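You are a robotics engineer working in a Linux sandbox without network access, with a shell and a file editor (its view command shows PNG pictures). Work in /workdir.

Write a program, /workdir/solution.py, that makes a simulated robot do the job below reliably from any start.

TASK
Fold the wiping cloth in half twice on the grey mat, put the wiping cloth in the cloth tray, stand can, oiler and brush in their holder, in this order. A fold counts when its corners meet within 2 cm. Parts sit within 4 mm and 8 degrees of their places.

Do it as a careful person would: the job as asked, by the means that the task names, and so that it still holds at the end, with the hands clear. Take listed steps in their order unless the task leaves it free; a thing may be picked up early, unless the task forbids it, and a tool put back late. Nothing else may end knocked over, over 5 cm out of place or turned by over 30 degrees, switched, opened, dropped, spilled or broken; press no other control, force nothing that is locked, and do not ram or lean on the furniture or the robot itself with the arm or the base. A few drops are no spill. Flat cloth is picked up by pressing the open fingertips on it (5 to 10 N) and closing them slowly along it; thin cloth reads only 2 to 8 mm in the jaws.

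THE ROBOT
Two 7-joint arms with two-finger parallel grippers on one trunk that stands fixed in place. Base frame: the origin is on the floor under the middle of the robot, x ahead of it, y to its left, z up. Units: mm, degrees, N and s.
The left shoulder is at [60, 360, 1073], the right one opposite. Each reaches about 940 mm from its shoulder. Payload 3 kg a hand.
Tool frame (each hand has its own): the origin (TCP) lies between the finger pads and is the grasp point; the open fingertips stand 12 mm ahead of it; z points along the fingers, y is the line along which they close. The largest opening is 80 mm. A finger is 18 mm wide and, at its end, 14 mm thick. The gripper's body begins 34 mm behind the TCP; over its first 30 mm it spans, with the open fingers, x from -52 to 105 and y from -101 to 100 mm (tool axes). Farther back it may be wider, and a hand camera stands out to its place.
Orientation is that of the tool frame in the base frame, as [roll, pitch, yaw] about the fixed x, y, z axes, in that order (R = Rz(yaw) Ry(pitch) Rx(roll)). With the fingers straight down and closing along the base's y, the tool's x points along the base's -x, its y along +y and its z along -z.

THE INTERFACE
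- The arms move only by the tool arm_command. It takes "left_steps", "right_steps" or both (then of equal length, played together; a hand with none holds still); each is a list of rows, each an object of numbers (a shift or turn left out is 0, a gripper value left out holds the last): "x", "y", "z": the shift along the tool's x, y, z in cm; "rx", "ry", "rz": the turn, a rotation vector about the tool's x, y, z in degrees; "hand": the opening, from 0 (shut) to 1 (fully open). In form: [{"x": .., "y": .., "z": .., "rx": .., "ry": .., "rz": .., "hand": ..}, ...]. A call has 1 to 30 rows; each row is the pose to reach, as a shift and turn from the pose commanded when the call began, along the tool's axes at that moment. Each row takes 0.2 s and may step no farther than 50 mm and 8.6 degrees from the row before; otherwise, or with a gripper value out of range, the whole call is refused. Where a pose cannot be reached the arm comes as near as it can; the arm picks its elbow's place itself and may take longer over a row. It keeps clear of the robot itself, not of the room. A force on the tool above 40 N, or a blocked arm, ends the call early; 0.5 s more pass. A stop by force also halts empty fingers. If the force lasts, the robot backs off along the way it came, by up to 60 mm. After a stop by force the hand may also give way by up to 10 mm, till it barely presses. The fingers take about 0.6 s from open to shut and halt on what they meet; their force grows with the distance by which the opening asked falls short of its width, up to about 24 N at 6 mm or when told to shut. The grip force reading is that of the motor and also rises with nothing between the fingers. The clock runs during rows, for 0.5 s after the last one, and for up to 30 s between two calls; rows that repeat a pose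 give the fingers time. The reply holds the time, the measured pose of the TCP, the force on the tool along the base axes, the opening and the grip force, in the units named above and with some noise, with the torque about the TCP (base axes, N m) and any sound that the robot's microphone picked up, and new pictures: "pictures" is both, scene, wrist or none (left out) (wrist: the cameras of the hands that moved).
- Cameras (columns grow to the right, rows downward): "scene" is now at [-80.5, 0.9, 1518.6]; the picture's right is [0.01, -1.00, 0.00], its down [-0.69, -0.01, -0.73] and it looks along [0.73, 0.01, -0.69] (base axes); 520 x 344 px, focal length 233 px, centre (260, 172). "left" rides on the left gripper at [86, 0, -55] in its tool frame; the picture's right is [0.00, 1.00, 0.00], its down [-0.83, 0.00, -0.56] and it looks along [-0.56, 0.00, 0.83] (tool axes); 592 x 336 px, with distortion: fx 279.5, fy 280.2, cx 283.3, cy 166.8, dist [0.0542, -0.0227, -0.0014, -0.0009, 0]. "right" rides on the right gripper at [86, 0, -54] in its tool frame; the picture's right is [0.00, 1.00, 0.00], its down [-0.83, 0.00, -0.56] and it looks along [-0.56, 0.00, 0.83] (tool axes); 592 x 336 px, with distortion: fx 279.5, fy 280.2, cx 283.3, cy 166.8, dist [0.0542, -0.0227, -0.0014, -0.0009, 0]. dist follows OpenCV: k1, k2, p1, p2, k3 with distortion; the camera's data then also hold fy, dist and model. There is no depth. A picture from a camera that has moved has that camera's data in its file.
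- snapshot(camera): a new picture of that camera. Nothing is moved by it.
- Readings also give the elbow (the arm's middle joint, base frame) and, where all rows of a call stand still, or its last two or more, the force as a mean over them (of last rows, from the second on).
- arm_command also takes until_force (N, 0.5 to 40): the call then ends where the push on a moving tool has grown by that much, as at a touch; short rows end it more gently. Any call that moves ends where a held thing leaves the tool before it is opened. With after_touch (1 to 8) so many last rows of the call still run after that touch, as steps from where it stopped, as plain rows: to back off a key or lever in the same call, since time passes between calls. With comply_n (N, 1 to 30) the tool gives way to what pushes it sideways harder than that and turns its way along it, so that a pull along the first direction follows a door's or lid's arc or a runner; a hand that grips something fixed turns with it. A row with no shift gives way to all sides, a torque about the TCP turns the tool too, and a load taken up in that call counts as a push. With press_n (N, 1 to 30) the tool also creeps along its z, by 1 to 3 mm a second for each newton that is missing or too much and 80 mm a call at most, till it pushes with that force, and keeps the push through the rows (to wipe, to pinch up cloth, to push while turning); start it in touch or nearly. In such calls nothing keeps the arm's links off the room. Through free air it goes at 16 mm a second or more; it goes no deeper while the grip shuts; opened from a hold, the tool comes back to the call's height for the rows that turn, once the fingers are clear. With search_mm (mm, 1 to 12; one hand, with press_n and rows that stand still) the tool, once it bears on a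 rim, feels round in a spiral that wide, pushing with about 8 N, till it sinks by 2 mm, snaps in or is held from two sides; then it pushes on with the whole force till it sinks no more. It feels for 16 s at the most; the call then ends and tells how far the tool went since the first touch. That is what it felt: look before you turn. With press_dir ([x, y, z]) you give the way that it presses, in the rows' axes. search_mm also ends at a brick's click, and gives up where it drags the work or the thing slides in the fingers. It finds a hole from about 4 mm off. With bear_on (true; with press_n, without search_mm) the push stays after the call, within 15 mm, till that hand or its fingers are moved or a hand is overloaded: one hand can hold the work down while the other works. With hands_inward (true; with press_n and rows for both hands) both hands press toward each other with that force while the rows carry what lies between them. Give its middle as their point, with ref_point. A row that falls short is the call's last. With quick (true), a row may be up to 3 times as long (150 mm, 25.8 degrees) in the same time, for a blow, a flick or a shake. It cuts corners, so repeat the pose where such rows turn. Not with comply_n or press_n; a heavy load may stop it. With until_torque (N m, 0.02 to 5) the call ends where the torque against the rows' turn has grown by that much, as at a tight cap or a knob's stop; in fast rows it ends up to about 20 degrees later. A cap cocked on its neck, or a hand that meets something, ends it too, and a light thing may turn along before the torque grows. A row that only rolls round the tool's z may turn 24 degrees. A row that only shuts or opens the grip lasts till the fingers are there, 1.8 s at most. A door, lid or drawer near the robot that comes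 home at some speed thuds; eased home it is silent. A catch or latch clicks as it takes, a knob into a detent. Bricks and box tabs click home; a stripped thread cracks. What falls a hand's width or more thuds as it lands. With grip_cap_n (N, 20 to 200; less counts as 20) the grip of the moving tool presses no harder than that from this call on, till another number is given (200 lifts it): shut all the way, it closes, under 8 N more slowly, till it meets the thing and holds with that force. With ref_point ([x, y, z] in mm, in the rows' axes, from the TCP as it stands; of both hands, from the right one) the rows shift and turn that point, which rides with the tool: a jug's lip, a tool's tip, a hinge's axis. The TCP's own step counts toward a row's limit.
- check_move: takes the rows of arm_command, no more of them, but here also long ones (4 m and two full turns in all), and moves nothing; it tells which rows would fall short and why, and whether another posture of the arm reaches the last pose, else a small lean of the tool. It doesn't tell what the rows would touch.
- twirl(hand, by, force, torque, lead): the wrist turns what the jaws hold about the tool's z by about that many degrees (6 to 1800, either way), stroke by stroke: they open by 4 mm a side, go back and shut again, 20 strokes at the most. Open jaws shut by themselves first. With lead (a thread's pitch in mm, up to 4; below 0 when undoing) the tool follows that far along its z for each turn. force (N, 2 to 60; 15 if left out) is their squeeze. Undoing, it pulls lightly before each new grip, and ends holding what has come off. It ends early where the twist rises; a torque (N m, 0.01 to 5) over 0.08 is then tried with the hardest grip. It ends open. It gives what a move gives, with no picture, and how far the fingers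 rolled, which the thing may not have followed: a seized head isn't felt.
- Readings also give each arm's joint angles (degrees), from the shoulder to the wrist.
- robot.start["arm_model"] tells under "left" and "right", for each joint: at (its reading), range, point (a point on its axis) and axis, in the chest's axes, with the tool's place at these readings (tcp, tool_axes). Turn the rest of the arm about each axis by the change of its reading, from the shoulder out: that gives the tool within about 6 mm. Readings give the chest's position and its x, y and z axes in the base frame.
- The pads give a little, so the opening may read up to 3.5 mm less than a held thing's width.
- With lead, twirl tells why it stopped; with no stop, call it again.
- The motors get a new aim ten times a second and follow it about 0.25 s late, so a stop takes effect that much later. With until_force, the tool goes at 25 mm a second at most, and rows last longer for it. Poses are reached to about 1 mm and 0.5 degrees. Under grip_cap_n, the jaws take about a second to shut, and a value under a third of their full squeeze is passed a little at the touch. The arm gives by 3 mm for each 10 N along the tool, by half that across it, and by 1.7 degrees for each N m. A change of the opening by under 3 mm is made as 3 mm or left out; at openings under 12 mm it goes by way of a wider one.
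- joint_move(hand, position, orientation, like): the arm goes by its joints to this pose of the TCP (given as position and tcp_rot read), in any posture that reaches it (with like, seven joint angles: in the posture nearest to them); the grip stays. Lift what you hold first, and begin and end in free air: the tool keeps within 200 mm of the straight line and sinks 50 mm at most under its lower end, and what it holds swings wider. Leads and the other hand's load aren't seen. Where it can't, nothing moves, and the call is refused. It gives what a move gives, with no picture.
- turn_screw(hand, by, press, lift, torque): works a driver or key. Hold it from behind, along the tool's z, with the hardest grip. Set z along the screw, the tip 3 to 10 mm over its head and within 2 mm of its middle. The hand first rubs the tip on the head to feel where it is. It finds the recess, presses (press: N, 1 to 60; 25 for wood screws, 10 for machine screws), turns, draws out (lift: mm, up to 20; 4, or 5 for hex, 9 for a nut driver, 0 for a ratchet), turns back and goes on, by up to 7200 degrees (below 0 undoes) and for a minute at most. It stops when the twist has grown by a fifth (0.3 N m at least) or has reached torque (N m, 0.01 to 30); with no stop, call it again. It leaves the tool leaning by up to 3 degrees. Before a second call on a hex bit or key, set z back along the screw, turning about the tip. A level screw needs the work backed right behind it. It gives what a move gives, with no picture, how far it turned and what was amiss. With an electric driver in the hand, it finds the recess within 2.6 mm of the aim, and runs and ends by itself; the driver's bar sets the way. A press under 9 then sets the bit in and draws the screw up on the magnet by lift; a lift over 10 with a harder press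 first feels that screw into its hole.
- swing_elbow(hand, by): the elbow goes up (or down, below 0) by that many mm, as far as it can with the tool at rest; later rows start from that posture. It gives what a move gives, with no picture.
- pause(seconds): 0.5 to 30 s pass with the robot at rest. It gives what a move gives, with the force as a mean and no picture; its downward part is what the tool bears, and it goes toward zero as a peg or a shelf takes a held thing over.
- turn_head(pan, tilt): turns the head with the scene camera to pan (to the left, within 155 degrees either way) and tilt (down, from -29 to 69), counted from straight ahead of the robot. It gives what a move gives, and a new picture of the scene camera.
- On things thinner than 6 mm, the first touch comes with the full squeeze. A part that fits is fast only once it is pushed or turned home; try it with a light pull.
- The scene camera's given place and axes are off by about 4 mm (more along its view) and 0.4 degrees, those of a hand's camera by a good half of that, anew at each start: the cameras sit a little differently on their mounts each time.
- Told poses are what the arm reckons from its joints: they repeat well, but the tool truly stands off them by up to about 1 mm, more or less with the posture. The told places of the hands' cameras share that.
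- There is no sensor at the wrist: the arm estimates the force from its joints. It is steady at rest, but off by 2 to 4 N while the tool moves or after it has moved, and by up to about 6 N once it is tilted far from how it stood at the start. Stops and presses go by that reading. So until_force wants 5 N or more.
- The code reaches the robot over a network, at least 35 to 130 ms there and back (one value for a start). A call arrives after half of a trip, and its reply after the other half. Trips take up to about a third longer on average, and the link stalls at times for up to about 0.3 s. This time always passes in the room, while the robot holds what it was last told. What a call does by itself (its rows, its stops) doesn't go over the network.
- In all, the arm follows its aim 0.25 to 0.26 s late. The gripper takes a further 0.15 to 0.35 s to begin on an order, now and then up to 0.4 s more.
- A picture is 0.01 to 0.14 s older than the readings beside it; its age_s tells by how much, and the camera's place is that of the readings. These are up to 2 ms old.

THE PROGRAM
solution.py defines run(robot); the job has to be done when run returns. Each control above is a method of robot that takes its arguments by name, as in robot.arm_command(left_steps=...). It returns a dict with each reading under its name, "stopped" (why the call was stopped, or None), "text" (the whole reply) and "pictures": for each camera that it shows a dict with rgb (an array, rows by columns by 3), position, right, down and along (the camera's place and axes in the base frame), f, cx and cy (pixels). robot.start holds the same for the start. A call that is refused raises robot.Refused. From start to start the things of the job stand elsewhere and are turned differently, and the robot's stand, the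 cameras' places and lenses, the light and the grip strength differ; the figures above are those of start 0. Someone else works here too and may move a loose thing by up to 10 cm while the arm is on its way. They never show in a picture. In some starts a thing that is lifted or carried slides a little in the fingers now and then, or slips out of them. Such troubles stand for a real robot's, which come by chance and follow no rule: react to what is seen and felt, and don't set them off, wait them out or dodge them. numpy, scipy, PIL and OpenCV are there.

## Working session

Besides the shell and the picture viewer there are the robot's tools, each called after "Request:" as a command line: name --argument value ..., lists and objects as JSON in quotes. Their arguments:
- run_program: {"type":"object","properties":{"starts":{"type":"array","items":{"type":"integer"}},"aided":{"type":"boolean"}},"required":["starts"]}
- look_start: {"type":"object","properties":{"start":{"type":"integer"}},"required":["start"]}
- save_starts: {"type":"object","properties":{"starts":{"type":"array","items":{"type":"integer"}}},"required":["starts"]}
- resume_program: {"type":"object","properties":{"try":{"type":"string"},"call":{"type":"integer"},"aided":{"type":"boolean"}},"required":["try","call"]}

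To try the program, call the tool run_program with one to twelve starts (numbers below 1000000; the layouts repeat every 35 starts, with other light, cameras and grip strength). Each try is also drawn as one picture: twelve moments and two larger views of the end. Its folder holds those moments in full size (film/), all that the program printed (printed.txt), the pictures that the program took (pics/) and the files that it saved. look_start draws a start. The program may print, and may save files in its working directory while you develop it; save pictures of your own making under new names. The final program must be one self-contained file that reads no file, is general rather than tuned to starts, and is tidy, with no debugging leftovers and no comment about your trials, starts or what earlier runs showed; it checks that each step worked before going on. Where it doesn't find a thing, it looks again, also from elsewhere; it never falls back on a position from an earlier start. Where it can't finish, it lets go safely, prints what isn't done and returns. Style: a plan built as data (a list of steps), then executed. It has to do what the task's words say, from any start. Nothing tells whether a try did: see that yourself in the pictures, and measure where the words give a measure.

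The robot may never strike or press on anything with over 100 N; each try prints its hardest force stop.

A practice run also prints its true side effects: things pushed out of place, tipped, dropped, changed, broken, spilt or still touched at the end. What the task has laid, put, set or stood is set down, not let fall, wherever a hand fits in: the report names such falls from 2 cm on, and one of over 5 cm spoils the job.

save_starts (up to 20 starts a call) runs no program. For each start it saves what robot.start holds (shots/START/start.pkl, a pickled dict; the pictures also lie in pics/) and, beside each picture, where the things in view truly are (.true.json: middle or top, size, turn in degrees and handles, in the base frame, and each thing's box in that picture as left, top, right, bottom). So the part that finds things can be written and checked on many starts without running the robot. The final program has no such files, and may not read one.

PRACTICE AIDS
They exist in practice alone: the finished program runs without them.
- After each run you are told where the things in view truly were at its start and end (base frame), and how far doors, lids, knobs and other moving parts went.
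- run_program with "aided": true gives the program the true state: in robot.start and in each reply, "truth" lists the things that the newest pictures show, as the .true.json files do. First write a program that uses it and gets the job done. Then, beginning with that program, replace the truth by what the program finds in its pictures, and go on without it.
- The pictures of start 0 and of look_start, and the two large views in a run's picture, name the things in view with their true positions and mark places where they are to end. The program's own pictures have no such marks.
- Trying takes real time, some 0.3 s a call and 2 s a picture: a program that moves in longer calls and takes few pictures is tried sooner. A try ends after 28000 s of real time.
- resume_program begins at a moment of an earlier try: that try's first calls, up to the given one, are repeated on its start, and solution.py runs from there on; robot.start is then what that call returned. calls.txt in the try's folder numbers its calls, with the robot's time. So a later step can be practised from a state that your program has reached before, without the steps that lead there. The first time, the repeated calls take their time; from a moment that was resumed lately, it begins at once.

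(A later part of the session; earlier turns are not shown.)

```bash
cd /workdir; cat src/c_vision.py src/e_job.py
```

```text
# ---------------------------------------------------------------- pictures

# How strongly a pixel shows a colour; each is linear across an edge.
COLOURS = {
    "light": lambda r, g, b: (r + g + b) / 3,
    "blue": lambda r, g, b: b - r,
    "red": lambda r, g, b: r - 1.25 * np.maximum(g, b),
    "green": lambda r, g, b: g - np.maximum(r, b),
    "yellow": lambda r, g, b: np.minimum(r, g) - 1.35 * b,
    "wood": lambda r, g, b: 3 * np.minimum(r - g, g - b),
    "shade": lambda r, g, b: 255 - r,
}
FINGER_ROW = 238  # a hand's camera shows its own fingers below this row


class View:
    """A picture and the camera that took it. mount corrects the camera's told place and axes."""

    def __init__(self, picture, mount=None):
        self.rgb = picture["rgb"].astype(np.float32)[:None if mount is None else FINGER_ROW]
        self.mount = np.zeros(6) if mount is None else mount
        self.told_place = vec(*picture["position"])
        self.told_axes = Rotation.from_matrix(np.transpose([picture[k] for k in ("right", "down", "along")]))
        self.focal = vec(picture["f"], picture.get("fy", picture["f"]))
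        self.middle = vec(picture["cx"], picture["cy"])
        self.dist = picture.get("dist", [0.0] * 5)

    def frame(self, mount=None):
        mount = self.mount if mount is None else mount
        axes = self.told_axes * Rotation.from_rotvec(mount[3:], degrees=True)
        return self.told_place + self.told_axes.apply(mount[:3]), axes.as_matrix()

    def project(self, points, mount=None):
        place, axes = self.frame(mount)
        local = (points - place) @ axes
        x, y = np.moveaxis(local[..., :2] / np.maximum(local[..., 2:], 1.0), -1, 0)
        k1, k2, p1, p2, k3 = self.dist
        r2 = np.minimum(x * x + y * y, 2.0)
        scale = 1 + r2 * (k1 + r2 * (k2 + r2 * k3))
        bent = np.stack([x * scale + 2 * p1 * x * y + p2 * (r2 + 2 * x * x),
                         y * scale + 2 * p2 * x * y + p1 * (r2 + 2 * y * y)], axis=-1)
        return bent * self.focal + self.middle

    def strength(self, colour):
        return COLOURS[colour](*np.moveaxis(self.rgb, -1, 0))

    def mask(self, colour):
        """From 0 to 1: how surely each pixel has the colour, whatever the light."""
        brightest = self.rgb.max(-1)
        if colour == "black":
            return np.clip((55 - brightest) / 20, 0, 1)
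        if colour == "light":
            return np.clip((self.rgb[..., 2] - 85) / 50, 0, 1)
        return np.clip((self.strength(colour) / (brightest + 10) - 0.2) / 0.25, 0, 1)

    def sample(self, image, points, mount=None):
        """The image's values where the points show; NaN for points out of view."""
        pixels = self.project(points, mount)
        return map_coordinates(image, np.moveaxis(pixels[..., ::-1], -1, 0), order=1, cval=np.nan)


# An outline is an array of three rows: points, the way along it, and the way out of the shape.

def line(start, end, outward, count):
    points = np.linspace(start, end, count)
    return np.stack(np.broadcast_arrays(points, unit(end - start), outward))


def arc(centre, radius, a, b, angles, outward=None):
    cos, sin = np.cos(angles)[:, None], np.sin(angles)[:, None]
    radial = a * cos + b * sin
    return np.stack(np.broadcast_arrays(centre + radius * radial, b * cos - a * sin,
                                        radial if outward is None else outward))


def flat_circle(centre, radius):
    return arc(centre, radius, vec(1, 0, 0), vec(0, 1, 0), np.linspace(0, 2 * np.pi, 40, endpoint=False))


def rectangle(centre, size, angle):
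    sides = []
    for k in range(4):
        out, along = at_height(towards(angle + 90 * k), 0), at_height(towards(angle + 90 * k + 90), 0)
        middle, half = centre + out * size[k % 2] / 2, 0.44 * size[1 - k % 2]
        sides.append(line(middle - half * along, middle + half * along, out, 24))
    return np.hstack(sides)


def find_edges(view, image, outline, reach, mount):
    """Looks across the outline, up to reach, for where the image falls most steeply. Returns which
    points are in view, which have an edge, and for those the plane through it in the camera's axes."""
    points, along, outward = outline
    place, axes = view.frame(mount)
    across = unit(np.cross(along, points - place))
    across *= np.where((across * outward).sum(-1) < 0, -1, 1)[:, None]
    pixel = norm(points - place)[:, None] / view.focal[0]
    offsets = np.maximum(reach, 3 * pixel) * np.linspace(-1, 1, 49)
    values = view.sample(image, points[:, None] + offsets[..., None] * across[:, None], mount)
    in_view = np.isfinite(values).all(1)
    fall = -gaussian_filter1d(np.nan_to_num(values), 3.0, order=1, mode="nearest") * pixel / np.diff(offsets[:, :2])
    steepest = fall.argmax(1)
    found = in_view & (steepest > 3) & (steepest < 45) & (fall.max(1) > 2.5)
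    weights = np.maximum(fall - 0.6 * fall.max(1, keepdims=True), 0) * (abs(np.arange(49) - steepest[:, None]) < 9)
    offset = (weights * offsets).sum(1) / (weights.sum(1) + 1e-9)
    planes = unit(np.cross(along, points + offset[:, None] * across - place)) @ axes
    return in_view, found, (planes / pixel)[found]


def fit_outline(views, shapes, guess, spread, reaches=(8, 4, 2), with_mount=False):
    """Adjusts the values of a model until its outlines lie on the edges in the views.
    shapes(values, camera place) gives {colour: outline}; spread is how far each guess may be off.
    With with_mount the last six values correct the camera's mount.
    Returns the values and the share of the outline that lies on an edge."""
    values = guess = np.array(guess, float)

    def misses(v, matches):
        result = []
        for view, edges in zip(views, matches):
            place, axes = view.frame(v[-6:] if with_mount else None)
            for colour, outline in shapes(v, place).items():
                _, found, planes = edges[colour]
                result.append((((outline[0][found] - place) @ axes) * planes).sum(-1))
        return np.concatenate(result)

    def cost(v, matches, tolerance):
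        miss = misses(v, matches) / tolerance
        return np.r_[np.sign(miss) * np.sqrt(np.log1p(miss * miss)) * tolerance, 2 * (v - guess) / spread]

    for reach in reaches:
        mount = values[-6:] if with_mount else None
        matches = [{colour: find_edges(view, view.strength(colour), outline, reach, mount)
                    for colour, outline in shapes(values, view.frame(mount)[0]).items()} for view in views]
        values = least_squares(cost, values, args=(matches, reach / 3), x_scale=spread, max_nfev=15).x
    in_view = sum(edges[0].sum() for match in matches for edges in match.values())
    return values, (abs(misses(values, matches)) < 1.2).sum() / max(in_view, 20)


def floor_grid(centre, half, step):
    ticks = np.arange(-half, half + step / 2, step)
    return np.asarray(centre)[:2] + np.stack(np.meshgrid(ticks, ticks, indexing="ij"), axis=-1)


def search_outline(view, image, outlines, z, centre, half, step):
    """Slides flat outlines over a level plane round centre to where the image is highest just inside
    and lowest just outside. Returns the place, the index of the best outline and its contrast."""
    size = int(max(abs(o[0]).max() for o in outlines) / step) + 4
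    grid = floor_grid(centre, (half // step + size) * step, step)
    plan = view.sample(image, at_height(grid, z))
    count = len(plan) - 2 * size

    def under(points):
        return np.stack([plan[i:i + count, j:j + count] for i, j in np.rint(points[:, :2] / step).astype(int) + size])

    scores = []
    for points, _, outward in outlines:
        contrast = np.nan_to_num(under(points - 2 * step * outward) - under(points + 2 * step * outward))
        scores.append(np.sort(contrast, axis=0)[:3 * len(points) // 4].mean(0))
    k, i, j = np.unravel_index(np.argmax(scores), np.shape(scores))
    return grid[i + size, j + size], k, scores[k][i, j]


# ---------------------------------------------------------------- what is known of the bench

BENCH_HEIGHT = 740.0  # the usual height of a bench; the fingertips feel the true one
MAT_SIZE = (404.0, 430.0)
TRAY_SIZE, TRAY_HEIGHT = (220.0, 220.0), 30.0
HOLDER_SIZE, HOLDER_HEIGHT, HOLE_DEPTH = (60.0, 160.0), 36.0, 30.0
CLEAR = 165.0  # a TCP this far over the bench passes over everything on it
HIGH = 230.0   # from this far up an arm may swing by its joints
ELBOW_UP = (0, -2, 0, 127, 0, 55, 0)  # joint angles
CAMERA = vec(86, 0, -55)  # a hand's camera in its tool frame ...
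SIGHT = vec(-0.415, 0, 0.91)  # ... and the middle of what it sees past the fingers
MOUNT_SPREAD = (1.0, 1.0, 2.0, 0.1, 0.1, 0.1)


@dataclass
class Patch:
    """A level rectangle."""
    centre: np.ndarray
    angle: float
    size: tuple

    def spot(self, x, y):
        return self.centre + x * towards(self.angle) + y * towards(self.angle + 90)

    def local(self, points):
        return (points[..., :2] - self.centre) @ np.transpose([towards(self.angle), towards(self.angle + 90)])

    def margin(self, points):
        """How far inside the points are; below zero outside."""
        return (vec(*self.size) / 2 - abs(self.local(points))).min(-1)

    def rim(self, top):
        corners = [self.spot(*vec(*self.size) * signs / 2) for signs in ((1, 1), (1, -1), (-1, -1), (-1, 1))]
        return at_height(np.linspace(corners, np.roll(corners, 1, axis=0), 40).reshape(-1, 2), top)

    def block(self, top):
        return np.vstack([Patch(self.centre, self.angle, (width, self.size[1])).rim(top)
                          for width in (self.size[0], self.size[0] / 3)])


class Job:
    """The robot and what it has found so far."""

    def __init__(self, robot):
        self.robot = robot
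        self.arms = Arms(robot)
        self.mounts = {h: np.zeros(6) for h in HANDS}
        self.z = BENCH_HEIGHT
        self.mat = self.tray = self.holder = self.cloth = None
        self.front = None  # its centre is where the mat's right side would meet the bench's front edge
        self.holes = {}   # tool: middle of its hole
        self.places = {}  # tool: (foot, axis)
        self.homes = {}   # tool: where it first stood on the bench

    def scene(self, pan, tilt):
        return View(self.robot.turn_head(pan=pan, tilt=tilt)["pictures"]["scene"])

    def picture(self, hand):
        return View(self.robot.snapshot(camera=hand)["pictures"][hand], self.mounts[hand])

    def travel(self, goals, opening=None, rest=0):
        """Takes hands up, across and down to their goals."""
        paths = {}
        for hand, goal in goals.items():
            here = self.arms.aim[hand]
            paths[hand] = [raised(p, max(0, self.z + CLEAR - p[2])) for p in (here, goal)] + [goal]
        self.arms.move(paths, opening, rest=rest)

    def park(self, *hands):
        """Takes hands out of the way and their elbows back up."""
        arms = self.arms
        for hand in hands:
            goal = pose(arms.shoulder[hand][:2] + (390, 70 * SIDE[hand]), self.z + 310)
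            if norm(goal - arms.aim[hand]) > 5:
                if arms.aim[hand][2] < self.z + HIGH - 5:
                    self.travel({hand: goal})
                arms.swing(hand, goal, ELBOW_UP)

    def set_down(self, hands):
        """Lowers hands until what they hold is borne, and opens them."""
        arms = self.arms
        arms.lift(hands, self.z + 18 - min(arms.aim[h][2] for h in hands), step=3, until_force=5)
        arms.jaws(hands, [max(map(arms.opening, hands)) + 18] * 4)

    def look(self, hand, target, yaw, lean, distance):
        """A picture of a point from that distance, or from as near to that pose as the arm reaches."""
        for turn, pull in itertools.product(range(0, 91, 15), range(0, 400, 10)):
            goal = pose((0, 0), 0, yaw - SIDE[hand] * turn, lean)
            goal[:3] = target - tool_axes(goal) @ (CAMERA + distance * SIGHT)
            goal[2] = max(goal[2], self.z + CLEAR)
            goal = shifted(goal, pull * unit(self.arms.shoulder[hand][:2] - goal[:2]))
            if self.arms.reaches(hand, goal):
                with suppress(OutOfReach):
                    self.travel({hand: goal}, rest=2)
                return self.picture(hand)
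        raise Failed("no pose to look from")


# ---------------------------------------------------------------- steps: the survey

def survey_bench(job):
    """Rough places of mat, tray and holder from the head's camera."""
    job.park(*HANDS)
    wanted = {"mat": ("light", MAT_SIZE, 0, 6), "tray": ("light", TRAY_SIZE, TRAY_HEIGHT, 5),
              "holder": ("wood", HOLDER_SIZE, HOLDER_HEIGHT - 6, 5)}
    for pan, tilt in ((0, 45), (-20, 50), (20, 50)):
        view = job.scene(pan, tilt)
        for name, (colour, size, height, step) in list(wanted.items()):
            angles = np.arange(-42, 43, 6)
            centre, k, contrast = search_outline(view, view.mask(colour), [rectangle(0, size, a) for a in angles],
                                                 job.z + height, (750, 0), 360, step)
            if contrast > 0.25:
                setattr(job, name, Patch(centre, angles[k], size))
                del wanted[name]
        if not wanted:
            return
    raise Failed("cannot see the " + " or the ".join(wanted))


def fit_mat(job, views, height_spread):
    """Fits the mat's edges, and with them its height and the left camera's mount. False where they do not fit."""
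    mat = job.mat
    values, share = fit_outline(views, lambda v, _: {"light": rectangle(v[:3], v[4:6], v[3])},
                                np.r_[mat.centre, job.z, mat.angle, mat.size, np.zeros(6)],
                                np.r_[30, 30, height_spread, 30, 30, 30, MOUNT_SPREAD], (36, 20, 8, 4, 2), with_mount=True)
    if share > 0.6:
        job.mat, job.z = Patch(values[:2], values[3], tuple(values[4:6])), values[2]
        job.mounts["left"][:] = values[-6:]
    return share > 0.6


def feel_height(job):
    """Touches the mat's near border with the left fingertips."""
    job.travel({"left": pose(job.mat.spot(12 - job.mat.size[0] / 2, 0), job.z + TIP + 12, job.mat.angle)}, 20, rest=1)
    if not job.arms.lift(["left"], -24, step=0.8, until_force=5):
        raise Failed("the fingertips do not feel the mat")
    job.z = job.arms.where("left")[2] - TIP


def measure_mat(job):
    """Measures the mat from several sides, and its height by touch."""
    mat = job.mat
    sights = ((-40, 0, 0, -10, 450), (-130, -130, 50, 10, 330), (-130, -130, 0, 20, 330),
              (-150, -100, -165, -20, 350), (-60, -80, -90, 0, 380))  # point on the mat, yaw, lean, distance
    for turn in (0, 20, 35):
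        views = [job.look("left", at_height(mat.spot(x, y), job.z), mat.angle + yaw + turn, lean, distance)
                 for x, y, yaw, lean, distance in sights]
        if fit_mat(job, views, 30):
            feel_height(job)
            if fit_mat(job, views, 0.1):
                return
    raise Failed("cannot make out the mat's edges")


def measure_holder(job):
    """Measures the holes from several sides, and with them the right camera's mount."""
    def holes(v):
        return {t: at_height(v[:2] + t.seat * towards(v[3] + 90), v[2]) for t in TOOLS}

    def rims(v, _):
        return {"shade": np.hstack([flat_circle(middle, t.hole) for t, middle in holes(v).items()])}

    top = job.z + HOLDER_HEIGHT
    job.park("left")
    for turn in (0, -20, -35):
        first = job.look("right", at_height(job.holder.centre, top), turn, -5, 300)
        widest, narrowest = (search_outline(first, -np.log(first.rgb[..., 0] + 10), [flat_circle(0, t.hole)], top,
                                            job.holder.centre, 100, 1)[0] for t in (CAN, BRUSH))
        middle = at_height(widest - CAN.seat * unit(widest - narrowest + 1e-6), top)
        views = [job.look("right", middle, yaw + turn, lean, distance)
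                 for yaw, lean, distance in ((-60, 10, 250), (0, 20, 220), (90, 20, 220), (170, -20, 230))]
        values, share = fit_outline([first, *views], rims, np.r_[middle, heading(widest - narrowest) - 90, np.zeros(6)],
                                    np.r_[30, 30, 0.5, 30, MOUNT_SPREAD], (7, 4, 2), with_mount=True)
        if share > 0.7:
            job.holder, job.holes = Patch(values[:2], values[3], HOLDER_SIZE), holes(values)
            job.mounts["right"][:] = values[-6:]
            return
    raise Failed("cannot make out the holder's holes")


def measure_tray(job):
    """Finds the tray's rim and fits those of its sides that stand out against the bare bench."""
    rim = job.z + TRAY_HEIGHT
    for yaw in (0, 50, -50):
        view = job.look("right", at_height(job.tray.centre, rim), yaw, -10, 420)
        angles = np.arange(-44, 45, 2)
        centre, k, contrast = search_outline(view, view.mask("light"), [rectangle(0, TRAY_SIZE, a) for a in angles],
                                             rim, job.tray.centre, 130, 3)
        if contrast > 0.3:
            clear = job.mat.margin(rectangle(at_height(centre, rim), TRAY_SIZE, angles[k])[0]) < -35
            values, _ = fit_outline([view], lambda v, _: {"light": rectangle(at_height(v, rim), TRAY_SIZE, v[2])[:, clear]},
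                                    np.r_[centre, angles[k]], vec(30, 30, 10), (26, 8, 3))
            job.tray = Patch(values[:2], values[2], TRAY_SIZE)
            return
    raise Failed("cannot make out the tray")


def feel_front_edge(job):
    """Touches the bench's front edge with the left fingertips."""
    arms, mat = job.arms, job.mat

    def before_mat(gap, height):
        return {"left": pose(mat.spot(-mat.size[0] / 2 - gap, 0), job.z + height, mat.angle)}

    job.park("right")
    for gap in (40, 70, 100):
        job.travel(before_mat(gap, 25), 0)
        if not arms.move(before_mat(gap, 0), step=5, until_force=5):
            if not arms.move(before_mat(0, 0), step=1, until_force=5):
                break
            edge = mat.local(arms.where("left"))[0] + FINGER_WIDTH / 2
            job.front = Patch(mat.spot(edge, -mat.size[1] / 2), mat.angle, (0, 0))
            arms.move(before_mat(gap, 0))
            return
    raise Failed("the fingertips do not meet the edge")
```

```bash
cd /workdir; cat src/d_tools.py src/g_stand.py
```

```text
# ---------------------------------------------------------------- the three tools

@dataclass(frozen=True)
class Tool:
    """A round tool that stands on its foot. Its place is a pair: the foot's middle and the axis."""
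    name: str
    profile: tuple  # (height, radius) from the foot up
    bands: tuple    # (from, to, colour); the first band has the colour that marks the tool
    grip: float     # height at which the fingers take it
    hole: float     # radius of its hole in the holder ...
    seat: float     # ... and how far that lies from the holder's middle

    @property
    def length(self):
        return self.profile[-1][0]

    @property
    def colour(self):
        return self.bands[0][2]

    def radius(self, height):
        return np.interp(height, *zip(*self.profile))

    def sunk(self, depth):
        """The tool with just those colours that show over a hole so deep."""
        return replace(self, bands=tuple((max(low, depth), high, c) for low, high, c in self.bands if high > depth))

    def surface(self, foot, axis=UP):
        heights = np.linspace(0, self.length, 14)[:, None, None]
        a = unit(np.cross(axis, vec(1, 0, 0) if abs(axis[0]) < 0.7 else vec(0, 1, 0)))
        rim = arc(0, 1, a, np.cross(axis, a), np.linspace(0, 2 * np.pi, 12, endpoint=False))[0]
        return (foot + heights * axis + self.radius(heights) * rim).reshape(-1, 3)

    def outline(self, foot, axis, camera):
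        """The borders of its marking colour as seen from a camera."""
        side = unit(np.cross(axis, camera - foot))
        near = np.cross(side, axis)
        distance, level = (camera - foot) @ near, (camera - foot) @ axis
        parts = []
        for low, high, colour in self.bands:
            if colour != self.colour:
                continue
            radius = self.radius((low + high) / 2)
            graze = min(radius / distance, 0.9)
            for sign in (-1, 1):
                out = graze * near + sign * np.sqrt(1 - graze ** 2) * side
                parts.append(line(foot + (low + 3) * axis + radius * out, foot + (high - 3) * axis + radius * out,
                                  out, int(high - low) // 3))
            for height, sign in ((low, -1), (high, 1)):
                face_shows = not 4 < height < self.length - 4 and sign * (level - height) > 0
                if sign < 0 or high == self.bands[0][1] or high > self.length - 4:
                    parts.append(arc(foot + height * axis, radius, -near if face_shows else near, side,
                                     np.linspace(-1, 1, 13), sign * axis))
        return np.hstack(parts)

    def likeness(self, views, feet, axes):
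        """For many places at once: how well the colours in the views fit the tool standing there."""
        total = 0
        for view in views:
            side = unit(np.cross(axes, view.frame()[0] - feet))[:, None]
            near = np.cross(side, axes[:, None])
            marked = view.mask(self.colour)
            for low, high, colour in self.bands:
                heights = np.linspace(low + 3, high - 3, max(2, int(high - low) // 15))[:, None]
                middle, radius = feet[:, None] + heights * axes[:, None], self.radius(heights)
                mask = marked if colour == self.colour else (view.mask(colour) - marked) / 2
                for sign in (-1, 1):
                    score = np.nan_to_num(view.sample(mask, middle + radius * (0.8 * near + sign * 0.6 * side)))
                    score -= np.nan_to_num(view.sample(marked, middle + sign * (radius + 4) * side)) / 2
                    total = total + score.sum(1) / (2 * len(views))
        return total / sum(max(2, int(high - low) // 15) * (1 if colour == self.colour else 0.5)
                           for low, high, colour in self.bands)


CAN = Tool("can", ((0, 20), (89, 20), (96, 17.3), (125, 17.3)),
           ((3, 89, "red"), (89, 96, "light"), (96, 123, "red")), 110, 21, 51.5)
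OILER = Tool("oiler", ((0, 14), (60, 14), (70, 8), (82, 8), (85, 2.5), (104, 1)),
             ((29.5, 59.5, "green"), (0, 29, "light"), (60, 69, "light"), (70, 82, "green")), 83, 15, -8.5)
BRUSH = Tool("brush", ((0, 9.7), (70, 9.7), (71, 8.5), (88, 8.5), (110, 11), (118, 10)),
             ((0.5, 69.6, "yellow"), (88, 118, "black")), 89, 11, -58.1)
TOOLS = (CAN, OILER, BRUSH)


def fit_tool(tool, views, foot, axis, spread, reaches=(8, 4, 2)):
    """Refines a tool's place. spread: how far its grip point may be off along x, y, z, and its tilt."""
    def place(v):
        turned = Rotation.from_rotvec(v[3:], degrees=True).apply(axis)
        return v[:3] - tool.grip * turned, turned

    values, share = fit_outline(views, lambda v, camera: {tool.colour: tool.outline(*place(v), camera)},
                                np.r_[foot + tool.grip * axis, 0, 0, 0], vec(*spread, spread[3], spread[3]), reaches)
    return (*place(values), share)


def search_tool(tool, views, region):
    """Looks for a tool in any posture whose marking colour shows at some of the region's points."""
    votes = sum(np.nan_to_num(v.sample(v.mask(tool.colour), region)) > 0.5 for v in views)
    if votes.max() < 2:
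        return None
    spots = region[votes >= max(2, np.percentile(votes[votes >= 2], 70))]
    spots = spots[np.linspace(0, len(spots) - 1, 250).astype(int)]
    random, found = np.random.default_rng(0), []
    for rises in ((90,), (0,), (-20, 20, 40, 65)):  # standing, lying, leaning
        postures = np.array([np.r_[towards(a) * towards(e)[0], towards(e)[1]] for e in rises for a in range(0, 360, 12)])
        axes = np.tile(postures, (len(spots), 1))
        feet = np.repeat(spots, len(postures), axis=0) - np.mean(tool.bands[0][:2]) * axes
        for spread in (9, 6, 3):
            best = np.tile(tool.likeness(views, feet, axes).argsort()[-40:], 20)
            feet = feet[best] + random.normal(0, spread, (len(best), 3))
            axes = unit(axes[best] + random.normal(0, spread / 200, (len(best), 3)))
        best = tool.likeness(views, feet, axes).argmax()
        foot, axis, share = fit_tool(tool, views, feet[best], axes[best], (20, 20, 20, 20), (10, 7, 4, 2))
        likeness = tool.likeness(views, foot[None], axis[None])[0]
        if share > 0.5 and likeness > 0.27:
            found.append((share + likeness, (foot, axis)))
    return max(found, key=lambda fit: fit[0])[1] if found else None


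# The hand as boxes in its tool frame: (x from, to, half width in y, z from, to).
HAND_BOXES = ((-21, 21, 102, -100, -34), (-53, 0, 18, -82, -46), (20, 70, 10, -95, -55),
              (66, 106, 18, -75, -36), (-60, 60, 60, -230, -95))


def finger_boxes(opening):
    return (-9, 9, opening / 2 + 14, -8, TIP), (-11, 11, opening / 2 + 26, -34, -8)


def room(p, opening, points):
    """The least distance from the points to the hand at a pose; with no opening, to its body alone."""
    local = (points - p[:3]) @ tool_axes(p)
    least = np.inf
    for x0, x1, half, z0, z1 in HAND_BOXES + (finger_boxes(opening) if opening else ()):
        outside = np.maximum(vec(x0, -half, z0) - local, local - vec(x1, half, z1))
        least = min(least, norm(np.maximum(outside, 0)).min())
    return least


def lowest(p, boxes):
    corners = [c for x0, x1, half, z0, z1 in boxes for c in itertools.product((x0, x1), (-half, half), (z0, z1))]
    return p[2] + (np.array(corners) @ tool_axes(p)[2]).min()


# ---------------------------------------------------------------- steps: the tools

def obstacles(job, tool):
    others = [t.surface(*place) for t, place in job.places.items() if t is not tool]
    return np.vstack([job.tray.rim(job.z + TRAY_HEIGHT + 2), job.holder.block(job.z + HOLDER_HEIGHT), *others])


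def upright(axis):
    return axis[2] > np.cos(np.radians(6))


def in_its_hole(job, tool, foot, axis):
    return axis[2] > np.cos(np.radians(8)) and norm(foot - job.holes[tool] + HOLE_DEPTH * UP) < 8


def glance(job, tool, pan):
    """Where on the bench the head's camera sees most of the tool's colour; failing that, by the tray."""
    job.park("right")
    view, middle = job.scene(pan, 48), job.tray.spot(-80, -100)
    spots = floor_grid(middle, 400, 5).reshape(-1, 2)
    spots = at_height(spots[job.front.local(spots)[:, 0] > 0], job.z + 35)
    seen = np.nan_to_num(view.sample(cv2.blur(view.mask(tool.colour), (3, 3)), spots))
    return spots[(seen - norm(spots[:, :2] - middle) / 4000).argmax()]


def find_tools(job, wanted):
    """Looks over the loose tools from three sides until each of the wanted ones is seen."""
    missing = list(wanted)
    for attempt in range(6):
        known = attempt == 0 and all(t in job.places for t in missing)
        spots = [job.places[t][0] if known else glance(job, t, -20 + 15 * (attempt % 2)) for t in missing[:1]]
        spots += [job.places[t][0] for t in missing[1:] if t in job.places]
        target = at_height(np.mean(spots, axis=0), job.z + 45)
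        turn, lean = ((0, 12), (25, 0), (-25, 20))[attempt % 3]
        views = [job.look("right", target, yaw + turn, lean, 360) for yaw in (70, 0, -65)]
        region = np.vstack([at_height(floor_grid(target, 260, 6).reshape(-1, 2), job.z + h) for h in range(8, 130, 7)])
        for tool in list(missing):
            place = search_tool(tool, views, region)
            if place is None:
                continue
            if upright(place[1]) and max(job.holder.margin(place[0]), job.tray.margin(place[0])) < 0:
                place = fit_tool(tool, views, at_height(place[0], job.z), UP, (20, 20, 0.1, 0.01), (4, 2))[:2]
                job.homes.setdefault(tool, place[0])
            job.places[tool] = place
            missing.remove(tool)
        if not missing:
            return
    if wanted[0] in missing:
        raise Failed(f"cannot find the {wanted[0].name}")


def still_there(job, tool):
    """Checks the tool's place in a new picture from where the hand is, and refines it."""
    view = job.picture("right")
    foot, axis = job.places[tool]
    new_foot, new_axis, share = fit_tool(tool, [view], foot, axis, (5, 5, 0.05, 0.01), (6, 3, 1.5))
    if share < 0.45 or norm(new_foot - foot) > 5:
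        return False
    job.places[tool] = new_foot, new_axis
    return True


def wide_opening(tool):
    return 2 * tool.radius(tool.grip - 3) + 20


def low_opening(tool, height):
    return 2 * tool.radius(np.arange(height - 12, height + 13)).max() + 12


def choose_grip(job, tool):
    """The reachable grip on a standing tool that leaves the most room round the hand."""
    point = job.places[tool][0] + tool.grip * UP
    points = obstacles(job, tool)
    grips = [pose(point, point[2], yaw, lean) for yaw in range(-90, 181, 15) for lean in (10, 20, 30)]
    grips = [p for p in grips if job.arms.reaches("right", p) and job.arms.reaches("right", raised(p, 140))]
    best = max(grips, default=None,
               key=lambda p: min(room(p, wide_opening(tool), points), 18) - abs(p[3] - 30) / 40 - abs(p[4] - 20) / 4)
    if best is None or room(best, wide_opening(tool), points) < 2:
        raise Failed(f"no room to grip the {tool.name}")
    return best


def close_on(job, width):
    arms, wide = job.arms, job.arms.opening("right")
    arms.jaws(["right"], [*np.arange(wide - 4, width - 6, -4), 0, 0, 0])
    if not width - 6 < arms.opening("right") < wide - 4:
        arms.jaws(["right"], [wide] * 3)
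        return False
    arms.tool_width = arms.opening("right")
    return True


def release(job, tool):
    arms = job.arms
    arms.tool_width = None
    held = arms.opening("right")
    arms.jaws(["right"], [held + 3.5, held + 3.5, held + 7, held + 11, held + 15, held + 15])
    arms.lift(["right"], tool.length - tool.grip + 40, step=12)


def pick_up(job, tool):
    """Grips the standing tool. False where it has moved meanwhile or the jaws miss it."""
    arms, grip = job.arms, choose_grip(job, tool)

    def over_it(height):
        return pose(job.places[tool][0], grip[2] + height, *grip[3:])

    job.travel({"right": over_it(tool.length - tool.grip + 25)}, wide_opening(tool), rest=2)
    if not still_there(job, tool) or arms.move({"right": over_it(3)}, step=10, until_force=8):
        return False
    arms.move({"right": over_it(0)}, rest=2)
    if not still_there(job, tool):
        return False
    arms.move({"right": over_it(0)})
    return close_on(job, 2 * tool.radius(tool.grip - 3))


class Hold:
    """How a tool sits in the right hand. It is steered by knots: (the point for its foot, the hand's yaw,
    how far the tool is tipped over in that direction), kept in the form of a pose."""

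    def __init__(self, job, tool, hand, place, opening):
        self.job, self.tool, self.opening = job, tool, opening
        self.set(hand, *place)

    def set(self, hand, foot, axis):
        self.foot, self.axis = np.array([foot - hand[:3], axis]) @ tool_axes(hand) * (1, 0, 1)  # the jaws centre it
        self.lean = np.degrees(np.arctan2(-self.axis[0], -self.axis[2]))  # of the hand, with the tool upright

    def check(self):
        """Takes in what a new picture shows of the tool in the fingers. It must not have slid far or sit askew."""
        hand = self.job.arms.where("right")
        foot, axis = hand[:3] + tool_axes(hand) @ self.foot, tool_axes(hand) @ self.axis
        view = self.job.picture("right")
        fits = [fit_tool(self.tool, [view], foot - slide * axis, axis, (1, 1, 10, 3), (8, 4, 1.5)) for slide in (0, 10)]
        foot, axis, share = max(fits, key=lambda fit: fit[2])
        if share > 0.5:
            self.set(hand, foot, axis)
            if -self.foot @ self.axis > self.tool.grip + 8 or abs(axis @ tool_axes(hand)[:, 1]) > 0.04:
                raise Slipped("it has slid in the fingers")

    def pose(self, knot):
        p = pose((0, 0), 0, knot[3], self.lean - knot[4])
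        return shifted(p, knot[:3] - tool_axes(p) @ self.foot)

    def clearance(self, knot, points):
        """How far the tool, the hand and the wrist keep from the points and from what is under these."""
        p, heights = self.pose(knot), np.linspace(0, self.tool.length, 10)[:, None]
        core, radii = knot[:3] + heights * (tool_axes(p) @ self.axis), self.tool.radius(heights)
        beside = points[:, 2] > core[:, 2:] - radii * abs(towards(knot[4])[1]) - 4
        gaps = norm(points[:, :2] - core[:, None, :2]) - radii
        return min(gaps[beside].min(initial=99), room(p, self.opening, points),
                   norm(points - self.job.arms.wrist("right", p)).min() - 75)


def knot_at(foot, yaw, tipped=0.0):
    return pose(foot, foot[2], yaw, tipped)


def between(knots, step):
    return [k[0] for k in in_steps([k[None] for k in knots], step, step)]


def choose_route(job, hold, start, yaw):
    """Knots that keep a standing tool as low over the bare bench as there is room for,
    take it up at the holder's free end, and along the holder to over its hole."""
    tool, hole = hold.tool, job.holes[hold.tool]
    points = obstacles(job, tool)
    end_yaw = max(range(-60, 151, 15), key=lambda a: -abs(a - yaw) / 30 + min(
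        room(hold.pose(knot_at(hole - HOLE_DEPTH * UP, a)), wide_opening(tool), points), 14))

    def rate(route):
        """Its least clearance, and its merit."""
        knots = between(route, 12)
        least = min(hold.clearance(knot, points) for knot in knots)
        over_tray = sum(job.tray.margin(knot) > -tool.radius(0) for knot in knots)
        return least, 10 * min(least, 14) - len(knots) - 2 * over_tray

    def routes(z):
        for side, turn, aside in itertools.product((0, -30, 30), (0, -50, 50), (0, -20, 20, -45, 45)):
            gate = job.holder.spot(side, -job.holder.size[1] / 2 - tool.radius(0) - 22)
            out = aside * towards(heading(gate - start[:2]) + 90)
            vias = [pose(start[:2] + share * (gate - start[:2]) + out, z, yaw + turn) for share in (0.2, 0.7)]
            if all(job.arms.reaches("right", hold.pose(knot)) for knot in vias):
                yield [pose(start, z, yaw), *vias, pose(gate, z, (yaw + turn + end_yaw) / 2),
                       *[pose(point, max(z, hole[2] + 10), end_yaw) for point in (gate, hole)]]

    for height in (10, 25, 48, 140):
        rated = [(rate(route), route) for route in routes(max(job.z + height, start[2] + 10))]
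        (least, _), route = max(rated, key=lambda r: r[0][1], default=((0, 0), None))
        if least > 6:
            return route
    raise Failed(f"no free way for the {tool.name}")


def insert(job, hold, yaw):
    """Lowers the held tool into its hole until it stands on the bottom. Where its foot meets the rim, it is
    lifted and tried a little aside: mostly along the jaws, since these centre it across."""
    arms, hole = job.arms, job.holes[hold.tool]
    shifts = sorted(((1.5 * (i + j / 2), 1.3 * j) for i in range(-4, 5) for j in range(-2, 3)),
                    key=lambda shift: np.hypot(shift[0], 1.7 * shift[1]))
    arms.move({"right": hold.pose(knot_at(hole + 7 * UP, yaw))}, step=15, rest=2)
    hold.check()
    for along, across in shifts[:19]:
        mouth = hold.pose(shifted(knot_at(hole, yaw), along * towards(yaw) + across * towards(yaw + 90)))
        arms.move({"right": raised(mouth, 4)}, rest=1)
        if not arms.move({"right": raised(mouth, -6)}, step=2, until_force=5):
            arms.move({"right": raised(mouth, -HOLE_DEPTH - 8)}, step=3, until_force=6)
        if 3 < mouth[2] - arms.where("right")[2] < HOLE_DEPTH - 3:
            down = [float(c) for c in -UP @ tool_axes(mouth)]
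            arms.jaws(["right"], [None] * 3, press_n=8, press_dir=down, search_mm=2)
        if mouth[2] - arms.where("right")[2] > HOLE_DEPTH - 12:
            return
        arms.move({"right": pose(arms.aim["right"], mouth[2] + 5, *mouth[3:])}, step=10, rest=1)
        hold.check()
    raise Slipped("it does not go in as it is held")


def carry_to_hole(job, tool):
    arms, hand = job.arms, job.arms.where("right")
    hold = Hold(job, tool, hand, job.places[tool], wide_opening(tool) - 18)
    route = choose_route(job, hold, job.places[tool][0], hand[3])
    arms.move({"right": [hold.pose(knot) for knot in route[:-1]]}, step=11, turn=6, rest=2)
    hold.check()
    gate = hold.pose(route[-2])
    try:
        arms.move({"right": [gate, hold.pose(route[-1])]}, step=13)
        insert(job, hold, route[-1][3])
    except Slipped:
        arms.tool_width = None
        if arms.holds("right"):
            arms.move({"right": [pose(p, gate[2] + 14, *p[3:]) for p in (arms.aim["right"], gate)]}, step=13)
        raise
    release(job, tool)
    job.places[tool] = job.holes[tool] - HOLE_DEPTH * UP, UP


# ---------------------------------------------------------------- steps: a tool that has fallen over

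def low_grips(job, tool, foot, axis):
    """The grips across a fallen tool that the hand has room for, as (hold, knot), those with most room first."""
    points, own, grips = obstacles(job, tool), tool.surface(foot, axis), []
    floor, heights = max(job.z, own[:, 2].min()), (tool.grip, *tool.length * vec(0.53, 0.38, 0.18))
    for height, half_turns, lean in itertools.product(heights, (-1, 0, 1), range(-50, 51, 5)):
        point, opening = foot + height * axis, low_opening(tool, height)
        p = pose(point, point[2], heading(axis) + 180 * half_turns, lean)
        if not (job.arms.reaches("right", p) and job.arms.reaches("right", raised(p, CLEAR))):
            continue
        p = raised(p, max(0, floor + 2 - lowest(p, finger_boxes(opening))))
        if lowest(p, HAND_BOXES) > floor + 4 and room(p, None, own) > 2:
            free = min(room(raised(p, up), opening, points) for up in (0, 30, 60))
            if free > 2 and norm(points - job.arms.wrist("right", p)).min() > 75:
                hold = Hold(job, tool, p, (foot, axis), opening)
                merit = min(free, 8) - abs(lean) / 30 - abs(height - 0.7 * tool.length) / 20
                grips.append((merit, (hold, knot_at(foot, p[3], hold.lean - lean))))
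    return [grip for _, grip in sorted(grips, key=lambda grip: -grip[0])]


def bench_spots(job, near):
    """Points of the bench beside the tray and on the mat where a tool may be put.
    The first lie between the given point and where the tools stood."""
    homes = np.array(list(job.homes.values()))
    lefts = [*(job.front.local(homes)[:, 1].min() + vec(-12, 12, 40, 70)), 90, 130]
    spots = [at_height(job.front.spot(ahead, left), job.z) for ahead in range(60, 330, 35) for left in lefts]
    return sorted((spot for spot in spots if job.tray.margin(spot) < -25 and job.holder.margin(spot) < -42),
                  key=lambda spot: norm(spot - near) + norm(spot - homes.mean(0)))


def free_way(job, hold, start, end, rise, points):
    """The hand's poses from one knot to another with the tool so much higher, if they are free and in reach."""
    def free(knot, least):
        return job.arms.reaches("right", hold.pose(knot)) and hold.clearance(knot, points) > least

    if free(end, 8):
        knots = between([raised(start, rise), raised(end, rise + 4)], 15)
        if all(free(knot, 3) for knot in knots):
            return [hold.pose(knot) for knot in (start, raised(start, rise), *knots, end)]
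    return None


def ways_up(job, tool, place, rises=(6, 45)):
    """Ways to tip a fallen tool up onto its foot, as (hold, poses), the lowest first."""
    points, spots = obstacles(job, tool), bench_spots(job, place[0])[:16]
    grips = [(hold, start) for hold, start in low_grips(job, tool, *place)
             if abs(hold.lean) < 52 and lowest(hold.pose(np.zeros(6)), HAND_BOXES) > 8]
    for rise, (hold, start), turn, spot in itertools.product(rises, grips[:6], (0, 35, -35, 70, -70), spots):
        way = free_way(job, hold, start, knot_at(spot, start[3] + turn), rise, points)
        if way:
            yield hold, way


def ways_round(job, tool, place):
    """Ways to lay a fallen tool down anew, so that it can then be tipped up."""
    points, spots = obstacles(job, tool), bench_spots(job, place[0])
    grips = [(hold, start) for hold, start in low_grips(job, tool, *place) if abs(abs(hold.lean) - 90) < 45]
    for rise, spot, angle in itertools.product((6, 45, 140), spots, (-80, 120, -55, -105, 90, 150)):
        if Patch(spot[:2], angle, (tool.length, 2 * tool.radius(0))).margin(points).max() > -12:
            continue
        axis = at_height(towards(angle), 0)
        foot = spot - tool.length / 2 * axis + tool.radius(0) * UP
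        for hold, start in grips[:16]:
            tipped = 90 * np.sign(start[4])
            end = knot_at(foot, (angle + tipped + 50) % 360 - 140, tipped)
            way = free_way(job, hold, start, end, rise, points)
            if way:
                if any(ways_up(job, tool, (foot, axis), [6])):
                    yield hold, way
                break


def draw_out(job, tool):
    """Presses the shut fingertips on a tool that lies hemmed in, and draws it along its length
    until the jaws fit round it."""
    arms, (foot, axis) = job.arms, job.places[tool]
    points = obstacles(job, tool)
    for distance, sign in itertools.product(range(20, 221, 20), (1, -1)):
        way = sign * at_height(unit(axis[:2]), 0)
        shift, middle = (distance + 15) * way, foot + tool.length / 2 * axis
        swept = Patch((middle + shift / 2)[:2], heading(way), (tool.length + distance + 15, 2 * tool.radius(0)))
        goal = middle + shift
        on_bench = job.front.local(goal)[0] > 30 and norm(goal - bench_spots(job, goal)).min() < 45
        if on_bench and swept.margin(points).max() < 6 and low_grips(job, tool, foot + distance * way, axis):
            touches = [pose(point, point[2] + tool.radius(0) + TIP, heading(way) + turn)
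                       for point in (foot + 20 * axis, foot + 50 * axis) for turn in range(-270, 271, 90)]
            for path in (np.linspace(p, shifted(p, shift), 8) for p in touches):
                if all(arms.reaches("right", p) and room(p, 1, points) > 2 for p in path):
                    job.travel({"right": raised(path[0], 12)}, 0)
                    press(job, ["right"], 4)
                    arms.move({"right": shifted(arms.aim["right"], shift)}, step=8, press_n=4)
                    arms.lift(["right"], 40)
                    job.places[tool] = foot + shift, axis
                    return
    raise Failed(f"cannot get at the {tool.name} where it lies")


def right_tool(job, tool):
    """One move toward having a fallen tool stand again: tips it up, else lays it down handier, else draws it out."""
    arms, place = job.arms, job.places[tool]
    job.park("right")
    ways = (itertools.islice(search(job, tool, place), 0, 60, 6) for search in (ways_up, ways_round))
    for hold, way in itertools.chain.from_iterable(ways):
        if arms.can_pass("right", [raised(way[0], CLEAR), *way]):
            break
    else:
        return draw_out(job, tool)
    job.travel({"right": raised(way[0], 45)}, hold.opening)
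    arms.move({"right": way[0]}, step=4, until_force=8)
    if close_on(job, hold.opening - 12):
        arms.move({"right": way[1:-1]}, step=16, turn=5)
        arms.move({"right": raised(way[-1], -10)}, step=3, until_force=5)
        job.places[tool] = way[-1][:3] + tool_axes(way[-1]) @ hold.foot, UP
        release(job, tool)
        arms.lift(["right"], 40)


def after_slip(job, tool):
    """Sets down what may still hang in the fingers, and takes the hand up and off it."""
    arms = job.arms
    arms.tool_width = None
    if arms.holds("right"):
        job.set_down(["right"])
    arms.jaws(["right"], [wide_opening(tool)] * 2)
    arms.lift(["right"], 60, step=12)
    job.places[tool] = at_height(arms.where("right"), job.z), UP


def not_in_holder(job, tools):
    """Those of the tools that new pictures do not show standing in their holes."""
    middle = at_height(job.holder.centre, job.z + 70)
    views = [job.look("right", middle, job.holder.angle + yaw, 20, 280) for yaw in (25, -25)]
    missing = []
    for tool in tools:
        *place, share = fit_tool(tool.sunk(HOLE_DEPTH), views, job.holes[tool] - HOLE_DEPTH * UP, UP, (5, 5, 10, 5))
        if share < 0.55 or not in_its_hole(job, tool, *place):
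            missing.append(tool)
    return missing


def stand_in_holder(job, tool):
    for _ in range(14):
        job.park("right")
        find_tools(job, TOOLS[TOOLS.index(tool):])
        if in_its_hole(job, tool, *job.places[tool]):
            return
        try:
            if not upright(job.places[tool][1]):
                right_tool(job, tool)
            elif pick_up(job, tool):
                carry_to_hole(job, tool)
        except Slipped:
            after_slip(job, tool)
        if job.holder.margin(job.places[tool][0]) > 0 and not not_in_holder(job, [tool]):
            job.places[tool] = job.holes[tool] - HOLE_DEPTH * UP, UP
            return
    raise Failed(f"the {tool.name} keeps getting away")
```

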